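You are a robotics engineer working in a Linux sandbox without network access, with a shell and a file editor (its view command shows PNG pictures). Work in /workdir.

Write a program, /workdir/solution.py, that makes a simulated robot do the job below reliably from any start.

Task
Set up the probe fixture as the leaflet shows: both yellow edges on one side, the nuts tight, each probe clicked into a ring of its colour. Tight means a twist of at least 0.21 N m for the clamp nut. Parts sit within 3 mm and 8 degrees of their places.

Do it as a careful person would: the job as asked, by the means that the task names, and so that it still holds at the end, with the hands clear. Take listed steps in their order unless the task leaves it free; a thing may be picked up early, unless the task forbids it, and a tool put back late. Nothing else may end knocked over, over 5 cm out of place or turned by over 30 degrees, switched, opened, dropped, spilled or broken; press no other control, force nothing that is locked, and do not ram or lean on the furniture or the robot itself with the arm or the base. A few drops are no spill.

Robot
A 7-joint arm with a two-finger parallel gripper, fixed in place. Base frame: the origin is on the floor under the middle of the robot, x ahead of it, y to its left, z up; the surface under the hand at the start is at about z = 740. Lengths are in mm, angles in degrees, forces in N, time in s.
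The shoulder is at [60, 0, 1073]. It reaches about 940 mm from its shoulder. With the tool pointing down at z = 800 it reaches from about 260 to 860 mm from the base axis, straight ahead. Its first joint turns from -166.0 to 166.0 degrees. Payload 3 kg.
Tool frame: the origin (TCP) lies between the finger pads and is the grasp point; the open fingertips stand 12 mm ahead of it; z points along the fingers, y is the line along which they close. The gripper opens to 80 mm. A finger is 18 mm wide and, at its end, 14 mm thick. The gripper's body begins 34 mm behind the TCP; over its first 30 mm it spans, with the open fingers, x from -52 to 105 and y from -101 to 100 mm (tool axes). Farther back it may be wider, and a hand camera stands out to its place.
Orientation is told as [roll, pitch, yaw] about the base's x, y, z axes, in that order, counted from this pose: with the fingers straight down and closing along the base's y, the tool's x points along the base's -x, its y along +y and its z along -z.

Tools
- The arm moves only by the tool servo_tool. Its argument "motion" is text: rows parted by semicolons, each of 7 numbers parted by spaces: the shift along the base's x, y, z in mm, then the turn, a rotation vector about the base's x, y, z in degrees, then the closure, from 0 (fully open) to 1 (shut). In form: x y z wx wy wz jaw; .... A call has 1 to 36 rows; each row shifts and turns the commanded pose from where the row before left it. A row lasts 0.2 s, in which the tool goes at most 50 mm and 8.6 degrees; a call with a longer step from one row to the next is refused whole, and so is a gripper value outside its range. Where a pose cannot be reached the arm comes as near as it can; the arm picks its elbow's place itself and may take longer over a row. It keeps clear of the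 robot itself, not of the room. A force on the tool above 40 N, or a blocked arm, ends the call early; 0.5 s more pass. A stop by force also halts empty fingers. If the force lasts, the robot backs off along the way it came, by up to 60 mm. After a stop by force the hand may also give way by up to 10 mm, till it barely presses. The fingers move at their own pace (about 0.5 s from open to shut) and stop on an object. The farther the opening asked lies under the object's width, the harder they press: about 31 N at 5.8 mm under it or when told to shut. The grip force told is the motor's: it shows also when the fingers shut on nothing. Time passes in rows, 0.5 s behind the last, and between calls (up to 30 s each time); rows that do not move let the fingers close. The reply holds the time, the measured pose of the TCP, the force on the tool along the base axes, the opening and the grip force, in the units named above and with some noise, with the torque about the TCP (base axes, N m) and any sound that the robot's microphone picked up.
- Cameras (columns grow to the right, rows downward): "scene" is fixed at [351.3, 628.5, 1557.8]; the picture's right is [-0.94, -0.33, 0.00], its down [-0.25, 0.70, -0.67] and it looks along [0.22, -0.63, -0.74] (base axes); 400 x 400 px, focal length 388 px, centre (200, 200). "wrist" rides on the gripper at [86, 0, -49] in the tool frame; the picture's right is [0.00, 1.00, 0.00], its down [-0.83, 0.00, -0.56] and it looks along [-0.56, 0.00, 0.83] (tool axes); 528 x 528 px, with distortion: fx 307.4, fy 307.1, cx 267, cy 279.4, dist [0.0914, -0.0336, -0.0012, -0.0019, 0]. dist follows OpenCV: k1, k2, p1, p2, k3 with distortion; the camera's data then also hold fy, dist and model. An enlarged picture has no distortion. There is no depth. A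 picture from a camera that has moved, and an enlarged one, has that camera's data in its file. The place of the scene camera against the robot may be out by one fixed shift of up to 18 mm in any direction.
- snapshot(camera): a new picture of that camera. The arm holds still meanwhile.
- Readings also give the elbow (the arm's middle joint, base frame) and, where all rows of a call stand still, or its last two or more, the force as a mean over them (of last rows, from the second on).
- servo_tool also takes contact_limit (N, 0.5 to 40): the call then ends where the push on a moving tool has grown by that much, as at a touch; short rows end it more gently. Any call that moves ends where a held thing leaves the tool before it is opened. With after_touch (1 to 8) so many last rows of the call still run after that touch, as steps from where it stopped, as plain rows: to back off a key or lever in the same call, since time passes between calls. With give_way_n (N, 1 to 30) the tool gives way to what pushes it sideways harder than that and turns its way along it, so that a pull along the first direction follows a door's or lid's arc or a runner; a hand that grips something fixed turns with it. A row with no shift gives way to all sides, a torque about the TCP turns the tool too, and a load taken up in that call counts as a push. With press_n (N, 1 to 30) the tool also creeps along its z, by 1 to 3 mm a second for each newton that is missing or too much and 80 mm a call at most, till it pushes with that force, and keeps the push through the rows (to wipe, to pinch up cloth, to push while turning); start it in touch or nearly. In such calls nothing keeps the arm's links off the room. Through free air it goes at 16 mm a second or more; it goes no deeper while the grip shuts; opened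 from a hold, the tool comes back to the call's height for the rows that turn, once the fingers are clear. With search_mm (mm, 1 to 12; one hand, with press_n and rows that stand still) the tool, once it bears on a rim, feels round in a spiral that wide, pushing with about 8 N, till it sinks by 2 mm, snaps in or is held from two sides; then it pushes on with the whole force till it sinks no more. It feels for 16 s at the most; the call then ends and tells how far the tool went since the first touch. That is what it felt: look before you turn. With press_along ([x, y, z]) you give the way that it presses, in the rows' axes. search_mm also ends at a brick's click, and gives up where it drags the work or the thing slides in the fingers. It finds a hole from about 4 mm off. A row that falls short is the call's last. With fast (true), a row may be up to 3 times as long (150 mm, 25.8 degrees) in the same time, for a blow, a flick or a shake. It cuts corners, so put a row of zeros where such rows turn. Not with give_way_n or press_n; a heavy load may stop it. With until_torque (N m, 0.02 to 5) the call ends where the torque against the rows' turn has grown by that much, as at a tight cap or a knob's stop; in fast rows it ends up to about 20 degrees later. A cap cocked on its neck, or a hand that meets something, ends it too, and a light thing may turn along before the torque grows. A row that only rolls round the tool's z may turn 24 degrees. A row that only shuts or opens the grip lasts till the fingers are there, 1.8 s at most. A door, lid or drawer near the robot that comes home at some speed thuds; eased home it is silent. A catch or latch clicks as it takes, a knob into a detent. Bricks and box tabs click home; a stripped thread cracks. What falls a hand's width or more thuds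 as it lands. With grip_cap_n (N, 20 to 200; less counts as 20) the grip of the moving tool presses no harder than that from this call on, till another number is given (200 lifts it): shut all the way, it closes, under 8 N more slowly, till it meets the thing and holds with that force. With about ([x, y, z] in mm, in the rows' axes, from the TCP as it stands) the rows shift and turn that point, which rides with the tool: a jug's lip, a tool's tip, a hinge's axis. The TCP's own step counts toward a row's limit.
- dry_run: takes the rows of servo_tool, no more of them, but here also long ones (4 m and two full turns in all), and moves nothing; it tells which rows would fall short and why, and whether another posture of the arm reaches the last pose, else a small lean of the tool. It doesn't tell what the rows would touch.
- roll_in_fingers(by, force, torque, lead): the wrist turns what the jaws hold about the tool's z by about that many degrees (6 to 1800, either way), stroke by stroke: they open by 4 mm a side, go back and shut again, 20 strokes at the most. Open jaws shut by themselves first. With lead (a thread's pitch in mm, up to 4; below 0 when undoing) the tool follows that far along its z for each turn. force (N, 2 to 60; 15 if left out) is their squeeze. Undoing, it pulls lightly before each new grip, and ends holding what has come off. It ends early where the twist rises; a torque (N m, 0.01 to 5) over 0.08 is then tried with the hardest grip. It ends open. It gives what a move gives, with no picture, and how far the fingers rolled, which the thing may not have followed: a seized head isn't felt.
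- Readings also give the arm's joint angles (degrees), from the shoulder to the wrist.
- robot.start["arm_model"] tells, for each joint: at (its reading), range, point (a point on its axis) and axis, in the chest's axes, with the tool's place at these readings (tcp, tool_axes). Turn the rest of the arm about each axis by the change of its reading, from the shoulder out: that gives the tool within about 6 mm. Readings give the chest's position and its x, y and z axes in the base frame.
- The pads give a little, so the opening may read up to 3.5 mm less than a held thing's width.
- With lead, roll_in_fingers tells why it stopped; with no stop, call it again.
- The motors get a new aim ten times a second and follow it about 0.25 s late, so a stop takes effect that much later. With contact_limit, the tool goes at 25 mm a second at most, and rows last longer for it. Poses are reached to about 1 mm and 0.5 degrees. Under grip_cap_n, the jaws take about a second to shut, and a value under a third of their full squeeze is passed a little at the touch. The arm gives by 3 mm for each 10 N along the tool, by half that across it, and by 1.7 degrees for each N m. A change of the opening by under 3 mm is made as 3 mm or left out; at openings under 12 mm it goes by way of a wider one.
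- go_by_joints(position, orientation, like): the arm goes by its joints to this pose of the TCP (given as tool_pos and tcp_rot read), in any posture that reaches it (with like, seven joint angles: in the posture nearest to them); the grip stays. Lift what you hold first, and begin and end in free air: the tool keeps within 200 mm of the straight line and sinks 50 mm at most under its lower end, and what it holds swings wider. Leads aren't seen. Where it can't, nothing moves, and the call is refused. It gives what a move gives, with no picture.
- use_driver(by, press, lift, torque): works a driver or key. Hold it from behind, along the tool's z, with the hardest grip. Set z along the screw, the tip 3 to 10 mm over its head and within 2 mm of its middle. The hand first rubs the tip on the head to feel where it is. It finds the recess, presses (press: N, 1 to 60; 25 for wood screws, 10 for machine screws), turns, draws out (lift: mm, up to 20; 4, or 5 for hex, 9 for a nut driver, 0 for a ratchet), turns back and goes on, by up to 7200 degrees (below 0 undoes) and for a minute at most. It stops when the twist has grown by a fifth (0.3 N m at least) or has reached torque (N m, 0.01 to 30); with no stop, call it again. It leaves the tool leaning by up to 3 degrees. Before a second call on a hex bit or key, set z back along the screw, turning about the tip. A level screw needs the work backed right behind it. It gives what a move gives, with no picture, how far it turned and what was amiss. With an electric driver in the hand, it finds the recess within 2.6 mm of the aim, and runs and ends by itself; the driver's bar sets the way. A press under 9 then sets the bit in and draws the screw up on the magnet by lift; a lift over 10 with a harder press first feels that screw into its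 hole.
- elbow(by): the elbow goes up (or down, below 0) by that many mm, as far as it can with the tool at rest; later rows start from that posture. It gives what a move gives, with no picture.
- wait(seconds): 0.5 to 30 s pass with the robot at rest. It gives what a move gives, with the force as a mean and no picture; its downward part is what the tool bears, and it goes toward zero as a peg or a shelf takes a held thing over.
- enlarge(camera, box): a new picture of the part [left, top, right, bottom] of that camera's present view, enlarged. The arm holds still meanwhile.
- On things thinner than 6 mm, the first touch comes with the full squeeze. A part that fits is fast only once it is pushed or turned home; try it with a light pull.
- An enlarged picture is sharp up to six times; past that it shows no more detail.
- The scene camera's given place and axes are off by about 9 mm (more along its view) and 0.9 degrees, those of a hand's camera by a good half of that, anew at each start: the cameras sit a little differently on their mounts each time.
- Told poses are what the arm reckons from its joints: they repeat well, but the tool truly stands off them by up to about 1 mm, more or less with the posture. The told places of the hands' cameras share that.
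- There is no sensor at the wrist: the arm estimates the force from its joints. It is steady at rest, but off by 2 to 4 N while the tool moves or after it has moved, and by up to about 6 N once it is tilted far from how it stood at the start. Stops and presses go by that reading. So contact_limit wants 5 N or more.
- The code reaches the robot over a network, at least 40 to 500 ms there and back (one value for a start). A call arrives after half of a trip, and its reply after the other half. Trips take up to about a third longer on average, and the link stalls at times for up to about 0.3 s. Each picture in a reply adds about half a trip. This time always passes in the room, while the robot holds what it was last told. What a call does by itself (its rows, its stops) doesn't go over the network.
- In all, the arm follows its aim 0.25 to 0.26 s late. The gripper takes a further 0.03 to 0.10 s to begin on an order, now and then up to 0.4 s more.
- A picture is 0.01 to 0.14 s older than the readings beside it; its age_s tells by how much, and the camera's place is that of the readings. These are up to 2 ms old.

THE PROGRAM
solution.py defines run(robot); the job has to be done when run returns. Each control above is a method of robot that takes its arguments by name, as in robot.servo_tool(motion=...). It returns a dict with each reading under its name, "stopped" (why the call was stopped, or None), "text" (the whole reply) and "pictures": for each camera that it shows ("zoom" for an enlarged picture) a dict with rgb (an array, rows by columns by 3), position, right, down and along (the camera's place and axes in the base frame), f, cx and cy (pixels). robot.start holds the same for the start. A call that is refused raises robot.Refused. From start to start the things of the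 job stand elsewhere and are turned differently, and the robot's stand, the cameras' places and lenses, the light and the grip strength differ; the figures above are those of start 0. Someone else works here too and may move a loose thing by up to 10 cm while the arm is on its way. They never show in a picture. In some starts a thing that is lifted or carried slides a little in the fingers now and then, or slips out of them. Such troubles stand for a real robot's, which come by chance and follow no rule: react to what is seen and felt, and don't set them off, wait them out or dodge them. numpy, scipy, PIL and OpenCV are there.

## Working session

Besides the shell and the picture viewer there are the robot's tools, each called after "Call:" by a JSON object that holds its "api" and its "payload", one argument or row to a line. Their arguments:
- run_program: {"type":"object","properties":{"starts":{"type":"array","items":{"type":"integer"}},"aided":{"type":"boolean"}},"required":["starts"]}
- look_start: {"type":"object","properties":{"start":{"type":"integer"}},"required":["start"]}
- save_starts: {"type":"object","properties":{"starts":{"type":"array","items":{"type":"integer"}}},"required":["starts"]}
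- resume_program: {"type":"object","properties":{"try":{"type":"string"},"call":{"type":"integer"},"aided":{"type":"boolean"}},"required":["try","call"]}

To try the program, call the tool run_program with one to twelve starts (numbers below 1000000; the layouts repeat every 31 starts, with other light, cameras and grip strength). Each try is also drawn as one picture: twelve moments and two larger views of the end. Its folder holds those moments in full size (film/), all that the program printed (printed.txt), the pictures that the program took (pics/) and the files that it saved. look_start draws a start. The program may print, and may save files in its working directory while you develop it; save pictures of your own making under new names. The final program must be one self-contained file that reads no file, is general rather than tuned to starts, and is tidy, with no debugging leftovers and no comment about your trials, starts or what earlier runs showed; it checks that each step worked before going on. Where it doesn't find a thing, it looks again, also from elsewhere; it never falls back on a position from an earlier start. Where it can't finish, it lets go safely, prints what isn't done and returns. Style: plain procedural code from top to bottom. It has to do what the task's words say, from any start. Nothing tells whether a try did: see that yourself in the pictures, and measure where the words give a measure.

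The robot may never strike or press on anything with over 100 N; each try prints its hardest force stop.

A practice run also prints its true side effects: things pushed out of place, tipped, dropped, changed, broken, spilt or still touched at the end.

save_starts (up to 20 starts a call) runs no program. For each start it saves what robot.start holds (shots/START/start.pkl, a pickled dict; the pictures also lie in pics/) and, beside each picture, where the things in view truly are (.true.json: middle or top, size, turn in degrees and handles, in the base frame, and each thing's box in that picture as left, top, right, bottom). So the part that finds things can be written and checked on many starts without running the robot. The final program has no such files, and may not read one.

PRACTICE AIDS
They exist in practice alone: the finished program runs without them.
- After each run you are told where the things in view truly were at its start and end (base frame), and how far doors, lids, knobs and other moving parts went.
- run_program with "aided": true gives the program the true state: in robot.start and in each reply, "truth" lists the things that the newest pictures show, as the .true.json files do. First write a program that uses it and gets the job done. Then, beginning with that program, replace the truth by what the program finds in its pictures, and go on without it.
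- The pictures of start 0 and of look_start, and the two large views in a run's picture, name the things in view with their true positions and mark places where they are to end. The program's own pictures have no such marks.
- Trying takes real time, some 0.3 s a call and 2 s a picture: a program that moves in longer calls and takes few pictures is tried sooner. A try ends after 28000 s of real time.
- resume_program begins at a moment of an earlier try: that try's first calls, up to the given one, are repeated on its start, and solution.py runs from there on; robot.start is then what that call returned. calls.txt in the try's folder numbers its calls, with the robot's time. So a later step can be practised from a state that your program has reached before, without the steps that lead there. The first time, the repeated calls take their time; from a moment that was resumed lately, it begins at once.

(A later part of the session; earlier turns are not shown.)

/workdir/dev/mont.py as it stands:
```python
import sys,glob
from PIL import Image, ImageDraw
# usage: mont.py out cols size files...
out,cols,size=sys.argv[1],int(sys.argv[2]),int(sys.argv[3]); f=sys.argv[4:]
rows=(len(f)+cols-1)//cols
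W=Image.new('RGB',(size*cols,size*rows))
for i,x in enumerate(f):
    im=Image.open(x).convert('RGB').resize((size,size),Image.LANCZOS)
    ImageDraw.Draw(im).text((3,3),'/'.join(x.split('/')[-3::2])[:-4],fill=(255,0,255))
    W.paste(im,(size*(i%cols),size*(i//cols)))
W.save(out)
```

Call:
{"api": "run_program", "payload": {
  "starts": [1,4,6,9,12,13,20,21,25,26,28,11],
  "aided": true
}}

```text
start 1: the program ran to its end; ended at 34 s after 27 calls; force stops 0; side effects: none; picture: runs/009_start1/film.png
truly, at the start (base frame, mm): nest jaw middle [607.0, 303.0, 758.0], turned 147.0 degrees; spacer tube middle [696.0, 345.0, 783.0], turned 2.0 degrees; nest jaw middle [510.0, 224.0, 756.0], turned -62.0 degrees; spacer tube middle [514.0, 411.0, 748.0], turned -127.0 degrees; master unit middle [618.0, 102.0, 775.0], turned -94.0 degrees; probe plate middle [755.0, 235.0, 765.0], turned -90.0 degrees; clamp nut middle [793.0, -403.0, 756.0], turned 146.0 degrees; clamp nut middle [736.0, -295.0, 756.0], turned -11.0 degrees; brown probe middle [541.0, -411.0, 754.0], turned 77.0 degrees; black probe middle [606.0, -331.0, 754.0], turned -65.0 degrees; grey probe middle [643.0, -433.0, 754.0], turned 62.0 degrees; brown probe middle [598.0, -434.0, 754.0], turned -4.0 degrees; black probe middle [769.0, -482.0, 754.0], turned 57.0 degrees; grey probe middle [545.0, -338.0, 754.0], turned 12.0 degrees; red probe middle [576.0, -337.0, 754.0], turned -159.0 degrees; blue probe middle [661.0, -487.0, 754.0], turned -55.0 degrees
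truly, at the end (base frame, mm): nest jaw middle [607.0, 303.0, 758.0], turned 147.0 degrees; spacer tube middle [696.0, 345.0, 783.0], turned 2.0 degrees; nest jaw middle [510.0, 224.0, 756.0], turned -62.0 degrees; spacer tube middle [514.0, 411.0, 748.0], turned -127.0 degrees; master unit middle [618.0, 102.0, 775.0], turned -94.0 degrees; probe plate middle [755.0, 235.0, 765.0], turned -90.0 degrees; clamp nut middle [793.0, -403.0, 756.0], turned 146.0 degrees; clamp nut middle [736.0, -295.0, 756.0], turned -11.0 degrees; brown probe middle [541.0, -411.0, 754.0], turned 77.0 degrees; black probe middle [606.0, -331.0, 754.0], turned -65.0 degrees; grey probe middle [643.0, -433.0, 754.0], turned 62.0 degrees; brown probe middle [598.0, -434.0, 754.0], turned -4.0 degrees; black probe middle [769.0, -482.0, 754.0], turned 57.0 degrees; grey probe middle [545.0, -338.0, 754.0], turned 12.0 degrees; red probe middle [576.0, -337.0, 754.0], turned -159.0 degrees; blue probe middle [661.0, -487.0, 754.0], turned -55.0 degrees
heading -12 [(0.64, array([623., -78.]), -88), (0.39, array([625., -44.]), -96)]
[618.8 -77.4 738.7] -89.43500721987917 0.24263541259302707 [-2.72 -2.11  3.68] [ 0.45 -0.15 -0.37]

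start 4: the program ran to its end; ended at 32 s after 27 calls; force stops 0; side effects: none; picture: runs/009_start4/film.png
truly, at the start (base frame, mm): nest jaw middle [110.0, 774.0, 758.0], turned -46.0 degrees; spacer tube middle [204.0, 852.0, 783.0], turned -119.0 degrees; nest jaw middle [159.0, 727.0, 758.0], turned -40.0 degrees; spacer tube middle [357.0, 721.0, 775.0], turned 46.0 degrees; master unit middle [268.0, 674.0, 777.0], turned -70.0 degrees; probe plate middle [286.0, 847.0, 765.0], turned -43.0 degrees; clamp nut middle [787.0, 400.0, 756.0], turned 74.0 degrees; clamp nut middle [674.0, 444.0, 756.0], turned -151.0 degrees; brown probe middle [660.0, 355.0, 754.0], turned 17.0 degrees; black probe middle [451.0, 375.0, 746.0], turned 121.0 degrees; grey probe middle [622.0, 310.0, 754.0], turned 86.0 degrees; brown probe middle [638.0, 210.0, 754.0], turned 13.0 degrees; black probe middle [754.0, 279.0, 754.0], turned 30.0 degrees; grey probe middle [619.0, 246.0, 754.0], turned 139.0 degrees; red probe middle [659.0, 269.0, 754.0], turned 64.0 degrees; blue probe middle [699.0, 312.0, 754.0], turned 87.0 degrees
truly, at the end (base frame, mm): nest jaw middle [110.0, 774.0, 758.0], turned -46.0 degrees; spacer tube middle [204.0, 852.0, 783.0], turned -119.0 degrees; nest jaw middle [159.0, 727.0, 758.0], turned -40.0 degrees; spacer tube middle [357.0, 721.0, 775.0], turned 46.0 degrees; master unit middle [268.0, 674.0, 777.0], turned -70.0 degrees; probe plate middle [286.0, 847.0, 765.0], turned -43.0 degrees; clamp nut middle [787.0, 400.0, 756.0], turned 74.0 degrees; clamp nut middle [674.0, 444.0, 756.0], turned -151.0 degrees; brown probe middle [660.0, 355.0, 754.0], turned 17.0 degrees; black probe middle [451.0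, 375.0, 746.0], turned 121.0 degrees; grey probe middle [622.0, 310.0, 754.0], turned 86.0 degrees; brown probe middle [638.0, 210.0, 754.0], turned 13.0 degrees; black probe middle [754.0, 279.0, 754.0], turned 30.0 degrees; grey probe middle [619.0, 246.0, 754.0], turned 139.0 degrees; red probe middle [659.0, 269.0, 754.0], turned 64.0 degrees; blue probe middle [699.0, 312.0, 754.0], turned 87.0 degrees
heading 38 [(0.62, array([412., 524.]), -44), (0.24, array([337., 448.]), 136)]
[416.8 524.5 745.5] -44.192241016435524 0.5127553511302068 [ 0.18  3.8  -2.05] [-1.07  0.26 -0.83]

start 6: the program ran to its end; ended at 36 s after 27 calls; force stops 0; side effects: none; picture: runs/009_start6/film.png
truly, at the start (base frame, mm): nest jaw middle [568.0, 290.0, 758.0], turned -60.0 degrees; spacer tube middle [665.0, 320.0, 783.0], turned 90.0 degrees; nest jaw middle [511.0, 200.0, 756.0], turned 176.0 degrees; spacer tube middle [672.0, 234.0, 783.0], turned 126.0 degrees; master unit middle [670.0, 130.0, 777.0], turned -104.0 degrees; probe plate middle [755.0, 235.0, 765.0], turned -90.0 degrees; clamp nut middle [800.0, -243.0, 748.0], turned 92.0 degrees; clamp nut middle [689.0, -325.0, 756.0], turned 64.0 degrees; brown probe middle [565.0, -406.0, 754.0], turned 102.0 degrees; black probe middle [621.0, -316.0, 754.0], turned 17.0 degrees; grey probe middle [602.0, -425.0, 754.0], turned 127.0 degrees; brown probe middle [617.0, -353.0, 754.0], turned 119.0 degrees; black probe middle [695.0, -461.0, 754.0], turned 48.0 degrees; grey probe middle [676.0, -419.0, 754.0], turned 5.0 degrees; red probe middle [609.0, -475.0, 754.0], turned 55.0 degrees; blue probe middle [555.0, -477.0, 754.0], turned 78.0 degrees
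truly, at the end (base frame, mm): nest jaw middle [568.0, 290.0, 758.0], turned -60.0 degrees; spacer tube middle [665.0, 320.0, 783.0], turned 90.0 degrees; nest jaw middle [511.0, 200.0, 756.0], turned 176.0 degrees; spacer tube middle [672.0, 234.0, 783.0], turned 126.0 degrees; master unit middle [670.0, 130.0, 777.0], turned -104.0 degrees; probe plate middle [755.0, 235.0, 765.0], turned -90.0 degrees; clamp nut middle [689.0, -325.0, 756.0], turned 64.0 degrees; brown probe middle [565.0, -406.0, 754.0], turned 102.0 degrees; black probe middle [621.0, -316.0, 754.0], turned 17.0 degrees; grey probe middle [602.0, -425.0, 754.0], turned 127.0 degrees; brown probe middle [617.0, -353.0, 754.0], turned 119.0 degrees; black probe middle [695.0, -461.0, 754.0], turned 48.0 degrees; grey probe middle [676.0, -419.0, 754.0], turned 5.0 degrees; red probe middle [609.0, -475.0, 754.0], turned 55.0 degrees; blue probe middle [555.0, -477.0, 754.0], turned 78.0 degrees; probe kit board middle [672.0, -390.0, 754.0], turned -89.0 degrees
heading -16 [(0.65, array([619., -75.]), -88), (0.27, array([619.,   0.]), -88)]
[621.7 -75.  740.4] -90.26901326214755 0.3844378678724789 [ 1.24 -2.5   4.76] [-0.33  0.37 -0.48]

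start 9: the program ran to its end; ended at 36 s after 27 calls; force stops 0; side effects: none; picture: runs/009_start9/film.png
truly, at the start (base frame, mm): nest jaw middle [705.0, -119.0, 758.0], turned -138.0 degrees; spacer tube middle [839.0, -183.0, 775.0], turned 31.0 degrees; nest jaw middle [603.0, -120.0, 757.0], turned 24.0 degrees; spacer tube middle [874.0, -271.0, 775.0], turned 127.0 degrees; master unit middle [654.0, -237.0, 777.0], turned -139.0 degrees; probe plate middle [771.0, -297.0, 765.0], turned -135.0 degrees; clamp nut middle [295.0, -827.0, 756.0], turned 145.0 degrees; clamp nut middle [333.0, -672.0, 756.0], turned -62.0 degrees; brown probe middle [207.0, -671.0, 754.0], turned 144.0 degrees; black probe middle [267.0, -494.0, 749.0], turned 53.0 degrees; grey probe middle [215.0, -631.0, 754.0], turned -87.0 degrees; brown probe middle [172.0, -710.0, 754.0], turned -16.0 degrees; black probe middle [361.0, -720.0, 754.0], turned -35.0 degrees; grey probe middle [245.0, -604.0, 754.0], turned 11.0 degrees; red probe middle [222.0, -712.0, 754.0], turned 72.0 degrees; blue probe middle [152.0, -616.0, 754.0], turned -64.0 degrees
truly, at the end (base frame, mm): nest jaw middle [705.0, -119.0, 758.0], turned -138.0 degrees; spacer tube middle [839.0, -183.0, 775.0], turned 31.0 degrees; nest jaw middle [603.0, -120.0, 757.0], turned 24.0 degrees; spacer tube middle [874.0, -271.0, 775.0], turned 127.0 degrees; master unit middle [654.0, -237.0, 777.0], turned -139.0 degrees; probe plate middle [771.0, -297.0, 765.0], turned -135.0 degrees; clamp nut middle [295.0, -827.0, 756.0], turned 145.0 degrees; clamp nut middle [333.0, -672.0, 756.0], turned -62.0 degrees; brown probe middle [207.0, -671.0, 754.0], turned 144.0 degrees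; black probe middle [267.0, -494.0, 749.0], turned 53.0 degrees; grey probe middle [215.0, -631.0, 754.0], turned -87.0 degrees; brown probe middle [172.0, -710.0, 754.0], turned -16.0 degrees; black probe middle [361.0, -720.0, 754.0], turned -35.0 degrees; grey probe middle [245.0, -604.0, 754.0], turned 11.0 degrees; red probe middle [222.0, -712.0, 754.0], turned 72.0 degrees; blue probe middle [152.0, -616.0, 754.0], turned -64.0 degrees
heading -59 [(0.65, array([ 450., -420.]), -136), (0.28, array([ 399., -468.]), -136)]
[ 455.9 -419.2  742. ] -135.13820825446368 0.44146071286588356 [ 1.3   4.16 -1.54] [-0.39  0.01  0.12]

start 12: the program ran to its end; ended at 30 s after 27 calls; force stops 0; side effects: none; picture: runs/009_start12/film.png
truly, at the start (base frame, mm): nest jaw middle [57.0, 733.0, 757.0], turned -39.0 degrees; spacer tube middle [163.0, 840.0, 783.0], turned 138.0 degrees; nest jaw middle [163.0, 729.0, 758.0], turned -39.0 degrees; spacer tube middle [207.0, 836.0, 783.0], turned 32.0 degrees; master unit middle [247.0, 699.0, 777.0], turned 46.0 degrees; probe plate middle [286.0, 851.0, 765.0], turned -42.0 degrees; clamp nut middle [799.0, 284.0, 749.0], turned 142.0 degrees; clamp nut middle [659.0, 528.0, 753.0], turned -136.0 degrees; brown probe middle [662.0, 342.0, 754.0], turned -7.0 degrees; black probe middle [390.0, 272.0, 746.0], turned 159.0 degrees; grey probe middle [695.0, 272.0, 754.0], turned 108.0 degrees; brown probe middle [648.0, 218.0, 754.0], turned 145.0 degrees; black probe middle [633.0, 400.0, 754.0], turned 75.0 degrees; grey probe middle [619.0, 303.0, 754.0], turned 129.0 degrees; red probe middle [681.0, 248.0, 754.0], turned 36.0 degrees; blue probe middle [629.0, 234.0, 754.0], turned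 86.0 degrees
truly, at the end (base frame, mm): nest jaw middle [57.0, 733.0, 757.0], turned -39.0 degrees; spacer tube middle [163.0, 840.0, 783.0], turned 138.0 degrees; nest jaw middle [163.0, 729.0, 758.0], turned -39.0 degrees; spacer tube middle [207.0, 836.0, 783.0], turned 32.0 degrees; master unit middle [247.0, 699.0, 777.0], turned 46.0 degrees; probe plate middle [286.0, 851.0, 765.0], turned -42.0 degrees; clamp nut middle [799.0, 284.0, 749.0], turned 142.0 degrees; clamp nut middle [659.0, 528.0, 753.0], turned -136.0 degrees; brown probe middle [662.0, 342.0, 754.0], turned -7.0 degrees; black probe middle [390.0, 272.0, 746.0], turned 159.0 degrees; grey probe middle [695.0, 272.0, 754.0], turned 108.0 degrees; brown probe middle [648.0, 218.0, 754.0], turned 145.0 degrees; black probe middle [633.0, 400.0, 754.0], turned 75.0 degrees; grey probe middle [619.0, 303.0, 754.0], turned 129.0 degrees; red probe middle [681.0, 248.0, 754.0], turned 36.0 degrees; blue probe middle [629.0, 234.0, 754.0], turned 86.0 degrees
heading 37 [(0.54, array([411., 528.]), -44), (0.22, array([330., 461.]), 132)]
[417.2 528.2 743.7] -45.45154588750696 0.3509882223949026 [-2.27  2.51  5.83] [-0.4  -0.31  0.1 ]

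start 13: the program ran to its end; ended at 41 s after 27 calls; force stops 0; side effects: none; picture: runs/009_start13/film.png
truly, at the start (base frame, mm): nest jaw middle [534.0, 486.0, 758.0], turned 106.0 degrees; spacer tube middle [701.0, 460.0, 783.0], turned -145.0 degrees; nest jaw middle [492.0, 402.0, 754.0], turned 157.0 degrees; spacer tube middle [670.0, 550.0, 783.0], turned -67.0 degrees; master unit middle [658.0, 331.0, 777.0], turned -21.0 degrees; probe plate middle [755.0, 435.0, 765.0], turned -90.0 degrees; clamp nut middle [822.0, -227.0, 753.0], turned -78.0 degrees; clamp nut middle [716.0, -57.0, 752.0], turned -130.0 degrees; brown probe middle [675.0, -285.0, 754.0], turned 70.0 degrees; black probe middle [603.0, -62.0, 754.0], turned 21.0 degrees; grey probe middle [656.0, -240.0, 754.0], turned -31.0 degrees; brown probe middle [543.0, -220.0, 754.0], turned 5.0 degrees; black probe middle [797.0, -175.0, 754.0], turned 72.0 degrees; grey probe middle [558.0, -153.0, 754.0], turned -34.0 degrees; red probe middle [596.0, -217.0, 754.0], turned -45.0 degrees; blue probe middle [592.0, -252.0, 754.0], turned 49.0 degrees
truly, at the end (base frame, mm): nest jaw middle [534.0, 486.0, 758.0], turned 106.0 degrees; spacer tube middle [701.0, 460.0, 783.0], turned -145.0 degrees; nest jaw middle [492.0, 402.0, 754.0], turned 157.0 degrees; spacer tube middle [670.0, 550.0, 783.0], turned -67.0 degrees; master unit middle [658.0, 331.0, 777.0], turned -21.0 degrees; probe plate middle [755.0, 435.0, 765.0], turned -90.0 degrees; clamp nut middle [822.0, -227.0, 753.0], turned -78.0 degrees; clamp nut middle [716.0, -57.0, 752.0], turned -130.0 degrees; brown probe middle [675.0, -285.0, 754.0], turned 70.0 degrees; black probe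 middle [603.0, -62.0, 754.0], turned 21.0 degrees; grey probe middle [656.0, -240.0, 754.0], turned -31.0 degrees; brown probe middle [543.0, -220.0, 754.0], turned 5.0 degrees; black probe middle [797.0, -175.0, 754.0], turned 72.0 degrees; grey probe middle [558.0, -153.0, 754.0], turned -34.0 degrees; red probe middle [596.0, -217.0, 754.0], turned -45.0 degrees; blue probe middle [592.0, -252.0, 754.0], turned 49.0 degrees
heading 3 [(0.62, array([622., 139.]), -88), (0.24, array([616.,  53.]), -96)]
[621.3 131.3 746.3] -89.83353141891557 0.3394890024387637 [-1.97  1.64  3.41] [ 0.44 -0.37  0.17]

start 20: the program ran to its end; ended at 38 s after 27 calls; force stops 0; side effects: none; picture: runs/009_start20/film.png
truly, at the start (base frame, mm): nest jaw middle [473.0, 407.0, 750.0], turned 68.0 degrees; spacer tube middle [627.0, 410.0, 783.0], turned -102.0 degrees; nest jaw middle [485.0, 297.0, 750.0], turned -145.0 degrees; spacer tube middle [635.0, 373.0, 783.0], turned -156.0 degrees; master unit middle [641.0, 277.0, 777.0], turned 119.0 degrees; probe plate middle [764.0, 381.0, 765.0], turned -90.0 degrees; clamp nut middle [749.0, -296.0, 756.0], turned 175.0 degrees; clamp nut middle [657.0, -156.0, 752.0], turned -63.0 degrees; brown probe middle [563.0, -274.0, 754.0], turned 30.0 degrees; black probe middle [592.0, -165.0, 754.0], turned 23.0 degrees; grey probe middle [675.0, -302.0, 754.0], turned 69.0 degrees; brown probe middle [588.0, -368.0, 754.0], turned -25.0 degrees; black probe middle [784.0, -333.0, 754.0], turned -77.0 degrees; grey probe middle [610.0, -284.0, 754.0], turned 39.0 degrees; red probe middle [558.0, -368.0, 754.0], turned -23.0 degrees; blue probe middle [563.0, -336.0, 754.0], turned 63.0 degrees
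truly, at the end (base frame, mm): nest jaw middle [473.0, 407.0, 750.0], turned 68.0 degrees; spacer tube middle [627.0, 410.0, 783.0], turned -102.0 degrees; nest jaw middle [485.0, 297.0, 750.0], turned -145.0 degrees; spacer tube middle [635.0, 373.0, 783.0], turned -156.0 degrees; master unit middle [641.0, 277.0, 777.0], turned 119.0 degrees; probe plate middle [764.0, 381.0, 765.0], turned -90.0 degrees; clamp nut middle [749.0, -296.0, 756.0], turned 175.0 degrees; clamp nut middle [657.0, -156.0, 752.0], turned -63.0 degrees; brown probe middle [563.0, -274.0, 754.0], turned 30.0 degrees; black probe middle [592.0, -165.0, 754.0], turned 23.0 degrees; grey probe middle [675.0, -302.0, 754.0], turned 69.0 degrees; brown probe middle [588.0, -368.0, 754.0], turned -25.0 degrees; black probe middle [784.0, -333.0, 754.0], turned -77.0 degrees; grey probe middle [610.0, -284.0, 754.0], turned 39.0 degrees; red probe middle [558.0, -368.0, 754.0], turned -23.0 degrees; blue probe middle [563.0, -336.0, 754.0], turned 63.0 degrees
heading -9 [(0.6, array([611.,  31.]), -88), (0.24, array([611., -47.]), -88)]
[614.5  28.3 739.5] -89.54874853090904 0.374086370915253 [ 2.35 -3.69  9.67] [-0.69  0.06 -0.71]

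start 21: the program ran to its end; ended at 78 s after 39 calls; force stops 0; side effects: none; picture: runs/009_start21/film.png
truly, at the start (base frame, mm): nest jaw middle [496.0, 482.0, 754.0], turned -131.0 degrees; spacer tube middle [843.0, 322.0, 748.0], turned -83.0 degrees; nest jaw middle [511.0, 356.0, 757.0], turned -53.0 degrees; spacer tube middle [697.0, 437.0, 783.0], turned -64.0 degrees; master unit middle [637.0, 291.0, 777.0], turned -58.0 degrees; probe plate middle [755.0, 385.0, 765.0], turned -90.0 degrees; clamp nut middle [758.0, -222.0, 756.0], turned 1.0 degrees; clamp nut middle [745.0, -366.0, 751.0], turned 173.0 degrees; brown probe middle [675.0, -210.0, 754.0], turned 88.0 degrees; black probe middle [532.0, -67.0, 746.0], turned -93.0 degrees; grey probe middle [611.0, -235.0, 754.0], turned 4.0 degrees; brown probe middle [559.0, -328.0, 754.0], turned 70.0 degrees; black probe middle [719.0, -146.0, 754.0], turned -8.0 degrees; grey probe middle [630.0, -347.0, 754.0], turned -67.0 degrees; red probe middle [609.0, -270.0, 754.0], turned 138.0 degrees; blue probe middle [637.0, -290.0, 754.0], turned 55.0 degrees
truly, at the end (base frame, mm): nest jaw middle [496.0, 482.0, 754.0], turned -131.0 degrees; spacer tube middle [843.0, 322.0, 748.0], turned -83.0 degrees; nest jaw middle [511.0, 356.0, 757.0], turned -53.0 degrees; spacer tube middle [697.0, 437.0, 783.0], turned -64.0 degrees; master unit middle [637.0, 291.0, 777.0], turned -58.0 degrees; probe plate middle [755.0, 385.0, 765.0], turned -90.0 degrees; clamp nut middle [758.0, -222.0, 756.0], turned 1.0 degrees; clamp nut middle [745.0, -366.0, 751.0], turned 173.0 degrees; brown probe middle [675.0, -210.0, 754.0], turned 88.0 degrees; black probe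 middle [532.0, -67.0, 746.0], turned -93.0 degrees; grey probe middle [611.0, -235.0, 754.0], turned 4.0 degrees; black probe middle [719.0, -146.0, 754.0], turned -8.0 degrees; grey probe middle [630.0, -347.0, 754.0], turned -67.0 degrees; red probe middle [609.0, -270.0, 754.0], turned 138.0 degrees; blue probe middle [637.0, -290.0, 754.0], turned 55.0 degrees
heading 4 [(0.22, array([ 627., -159.]), -176), (0.21, array([ 585., -213.]), 96)]
heading 39 [(0.12, array([684., 389.]), 92), (0.11, array([681., 404.]), 92)]
heading -31 [(0.16, array([ 565., -220.]), 92), (0.15, array([ 565., -232.]), 92)]
heading 74 []
heading -66 []
off [ 2.12380907e+02 -5.30347950e+02 -2.69307363e-01] None (np.float64(0.024804236528165546), np.float64(-1.0)) [-21.6, -98.8, -6.7, 160.8, -7.9, 117.4, -33.2]
heading 109 []
heading -101 [(0.14, array([ 213., -561.]), 132), (0.13, array([ 191., -540.]), 136)]
[ 211.6 -557.7  738.5] 133.69885294866467 0.030347628106065044 [-1.31  0.56 -1.1 ] [-0.07 -0.12 -0.07]
off [14.79251807 17.53750742  0.26002669] None (np.float64(inf), np.float64(-106.0)) [100.8, -72.2, -133.5, 25.1, -45.5, 74.2, 6.9]

start 25: the program ran to its end; ended at 34 s after 27 calls; force stops 0; side effects: none; picture: runs/009_start25/film.png
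truly, at the start (base frame, mm): nest jaw middle [480.0, 316.0, 750.0], turned 161.0 degrees; spacer tube middle [701.0, 335.0, 783.0], turned 27.0 degrees; nest jaw middle [589.0, 360.0, 758.0], turned -86.0 degrees; spacer tube middle [633.0, 319.0, 783.0], turned -95.0 degrees; master unit middle [664.0, 235.0, 777.0], turned 96.0 degrees; probe plate middle [763.0, 351.0, 765.0], turned -89.0 degrees; clamp nut middle [559.0, -393.0, 756.0], turned 112.0 degrees; clamp nut middle [797.0, -297.0, 756.0], turned -113.0 degrees; brown probe middle [612.0, -276.0, 754.0], turned 7.0 degrees; black probe middle [487.0, -117.0, 746.0], turned -140.0 degrees; grey probe middle [634.0, -369.0, 771.0], turned 90.0 degrees; brown probe middle [551.0, -348.0, 754.0], turned -24.0 degrees; black probe middle [606.0, -430.0, 746.0], turned -122.0 degrees; grey probe middle [636.0, -334.0, 754.0], turned -32.0 degrees; red probe middle [596.0, -342.0, 754.0], turned 65.0 degrees; blue probe middle [651.0, -280.0, 754.0], turned 5.0 degrees
truly, at the end (base frame, mm): probe plate middle [763.0, 351.0, 765.0], turned -89.0 degrees; clamp nut middle [559.0, -393.0, 756.0], turned 112.0 degrees; clamp nut middle [797.0, -297.0, 756.0], turned -113.0 degrees; brown probe middle [612.0, -276.0, 754.0], turned 7.0 degrees; black probe middle [487.0, -117.0, 746.0], turned -140.0 degrees; grey probe middle [634.0, -369.0, 771.0], turned 90.0 degrees; brown probe middle [551.0, -348.0, 754.0], turned -24.0 degrees; black probe middle [606.0, -430.0, 746.0], turned -122.0 degrees; grey probe middle [636.0, -334.0, 754.0], turned -32.0 degrees; red probe middle [596.0, -342.0, 754.0], turned 65.0 degrees; blue probe middle [651.0, -280.0, 754.0], turned 5.0 degrees; probe kit board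 middle [660.0, -285.0, 754.0], turned -90.0 degrees
heading -9 [(0.6, array([625.,  24.]), -88), (0.25, array([625., -45.]), -88)]
[619.7  26.4 741.4] -90.00979634349544 0.5865759314361452 [-0.82  0.53 -3.46] [0.5  0.06 0.02]

start 26: the program ran to its end; ended at 40 s after 27 calls; force stops 0; side effects: none; picture: runs/009_start26/film.png
truly, at the start (base frame, mm): nest jaw middle [211.0, 555.0, 754.0], turned 4.0 degrees; spacer tube middle [222.0, 784.0, 748.0], turned -136.0 degrees; nest jaw middle [306.0, 613.0, 758.0], turned -49.0 degrees; spacer tube middle [145.0, 600.0, 748.0], turned -45.0 degrees; master unit middle [388.0, 588.0, 777.0], turned 28.0 degrees; probe plate middle [403.0, 735.0, 765.0], turned -45.0 degrees; clamp nut middle [774.0, 265.0, 756.0], turned -11.0 degrees; clamp nut middle [827.0, 359.0, 756.0], turned -149.0 degrees; brown probe middle [807.0, 214.0, 754.0], turned 59.0 degrees; black probe middle [615.0, 199.0, 754.0], turned 67.0 degrees; grey probe middle [836.0, 160.0, 754.0], turned 150.0 degrees; brown probe middle [711.0, 170.0, 754.0], turned 114.0 degrees; black probe middle [846.0, 201.0, 754.0], turned 100.0 degrees; grey probe middle [762.0, 159.0, 754.0], turned 123.0 degrees; red probe middle [794.0, 137.0, 754.0], turned 55.0 degrees; blue probe middle [722.0, 136.0, 754.0], turned 58.0 degrees
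truly, at the end (base frame, mm): nest jaw middle [211.0, 555.0, 754.0], turned 4.0 degrees; spacer tube middle [222.0, 784.0, 748.0], turned -136.0 degrees; nest jaw middle [306.0, 613.0, 758.0], turned -49.0 degrees; spacer tube middle [145.0, 600.0, 748.0], turned -45.0 degrees; master unit middle [388.0, 588.0, 777.0], turned 28.0 degrees; probe plate middle [403.0, 735.0, 765.0], turned -45.0 degrees; clamp nut middle [774.0, 265.0, 756.0], turned -11.0 degrees; clamp nut middle [827.0, 359.0, 756.0], turned -149.0 degrees; brown probe middle [807.0, 214.0, 754.0], turned 59.0 degrees; black probe middle [615.0, 199.0, 754.0], turned 67.0 degrees; grey probe middle [836.0, 160.0, 754.0], turned 150.0 degrees; brown probe middle [711.0, 170.0, 754.0], turned 114.0 degrees; black probe middle [846.0, 201.0, 754.0], turned 100.0 degrees; grey probe middle [762.0, 159.0, 754.0], turned 123.0 degrees; red probe middle [794.0, 137.0, 754.0], turned 55.0 degrees; blue probe middle [722.0, 136.0, 754.0], turned 58.0 degrees
heading 41 [(0.59, array([525., 414.]), -44), (0.26, array([570., 366.]), -48)]
[526.1 416.2 738.5] -44.530600266930904 0.28563006267490165 [-3.7  -0.42  3.65] [0.03 0.37 0.15]

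start 28: the program ran to its end; ended at 34 s after 27 calls; force stops 0; side effects: none; picture: runs/009_start28/film.png
truly, at the start (base frame, mm): nest jaw middle [499.0, 314.0, 755.0], turned 97.0 degrees; spacer tube middle [605.0, 399.0, 748.0], turned -8.0 degrees; nest jaw middle [503.0, 211.0, 756.0], turned -118.0 degrees; spacer tube middle [685.0, 120.0, 783.0], turned 20.0 degrees; master unit middle [615.0, 163.0, 777.0], turned -2.0 degrees; probe plate middle [755.0, 235.0, 765.0], turned -90.0 degrees; clamp nut middle [681.0, -243.0, 753.0], turned 1.0 degrees; clamp nut middle [772.0, -513.0, 752.0], turned -111.0 degrees; brown probe middle [602.0, -416.0, 754.0], turned 87.0 degrees; black probe middle [422.0, -217.0, 746.0], turned 70.0 degrees; grey probe middle [553.0, -385.0, 754.0], turned 56.0 degrees; brown probe middle [622.0, -343.0, 754.0], turned -62.0 degrees; black probe middle [685.0, -341.0, 754.0], turned 10.0 degrees; grey probe middle [660.0, -409.0, 754.0], turned -1.0 degrees; red probe middle [457.0, -481.0, 746.0], turned -179.0 degrees; blue probe middle [675.0, -474.0, 754.0], turned 4.0 degrees
truly, at the end (base frame, mm): nest jaw middle [499.0, 314.0, 755.0], turned 97.0 degrees; spacer tube middle [605.0, 399.0, 748.0], turned -8.0 degrees; nest jaw middle [503.0, 211.0, 756.0], turned -118.0 degrees; spacer tube middle [685.0, 120.0, 783.0], turned 20.0 degrees; master unit middle [615.0, 163.0, 777.0], turned -2.0 degrees; probe plate middle [755.0, 235.0, 765.0], turned -90.0 degrees; clamp nut middle [681.0, -243.0, 753.0], turned 1.0 degrees; clamp nut middle [772.0, -513.0, 752.0], turned -111.0 degrees; brown probe middle [602.0, -416.0, 754.0], turned 87.0 degrees; black probe middle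 [422.0, -217.0, 746.0], turned 70.0 degrees; grey probe middle [553.0, -385.0, 754.0], turned 56.0 degrees; brown probe middle [622.0, -343.0, 754.0], turned -62.0 degrees; black probe middle [685.0, -341.0, 754.0], turned 10.0 degrees; grey probe middle [660.0, -409.0, 754.0], turned -1.0 degrees; red probe middle [457.0, -481.0, 746.0], turned -179.0 degrees; blue probe middle [675.0, -474.0, 754.0], turned 4.0 degrees
heading -20 [(0.61, array([616., -77.]), -88), (0.26, array([ 616., -155.]), -88)]
[620.2 -76.3 745.6] -90.49830363389712 0.3092935585025849 [ 0.1  -0.56  3.88] [-1.58  0.64  1.28]

start 11: the program ran to its end; ended at 41 s after 27 calls; force stops 0; side effects: none; picture: runs/009_start11/film.png
truly, at the start (base frame, mm): nest jaw middle [532.0, 417.0, 758.0], turned 83.0 degrees; spacer tube middle [686.0, 419.0, 783.0], turned -35.0 degrees; nest jaw middle [507.0, 322.0, 756.0], turned -169.0 degrees; spacer tube middle [750.0, 464.0, 775.0], turned -149.0 degrees; master unit middle [615.0, 263.0, 777.0], turned -2.0 degrees; probe plate middle [755.0, 335.0, 765.0], turned -90.0 degrees; clamp nut middle [779.0, -391.0, 756.0], turned 179.0 degrees; clamp nut middle [776.0, -288.0, 756.0], turned -122.0 degrees; brown probe middle [670.0, -309.0, 754.0], turned -67.0 degrees; black probe middle [529.0, -168.0, 754.0], turned 143.0 degrees; grey probe middle [680.0, -251.0, 754.0], turned 38.0 degrees; brown probe middle [623.0, -277.0, 754.0], turned -72.0 degrees; black probe middle [728.0, -259.0, 754.0], turned 7.0 degrees; grey probe middle [578.0, -284.0, 754.0], turned 48.0 degrees; red probe middle [551.0, -331.0, 754.0], turned 8.0 degrees; blue probe middle [578.0, -234.0, 754.0], turned -69.0 degrees
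truly, at the end (base frame, mm): spacer tube middle [750.0, 464.0, 775.0], turned -149.0 degrees; probe plate middle [755.0, 335.0, 765.0], turned -90.0 degrees; clamp nut middle [779.0, -391.0, 756.0], turned 179.0 degrees; clamp nut middle [776.0, -288.0, 756.0], turned -122.0 degrees; brown probe middle [670.0, -309.0, 754.0], turned -67.0 degrees; black probe middle [529.0, -168.0, 754.0], turned 143.0 degrees; grey probe middle [680.0, -251.0, 754.0], turned 38.0 degrees; brown probe middle [623.0, -277.0, 754.0], turned -72.0 degrees; black probe middle [728.0, -259.0, 754.0], turned 7.0 degrees; grey probe middle [578.0, -284.0, 754.0], turned 48.0 degrees; red probe middle [551.0, -331.0, 754.0], turned 8.0 degrees; blue probe middle [578.0, -234.0, 754.0], turned -69.0 degrees; probe kit board middle [668.0, -278.0, 754.0], turned -91.0 degrees
heading -10 [(0.58, array([627.,  20.]), -88), (0.27, array([626., -46.]), -92)]
[621.6  25.6 742.2] -89.19158395450083 0.35745650116930694 [ 3.43 -4.51 -1.57] [-0.05 -0.04 -0.2 ]
```

```bash
cd /workdir; d=$(ls -d runs/*start28 | tail -1); python dev/mont.py m.png 5 320 $d/pics/*zoom.png
```

```text
(no output)
```

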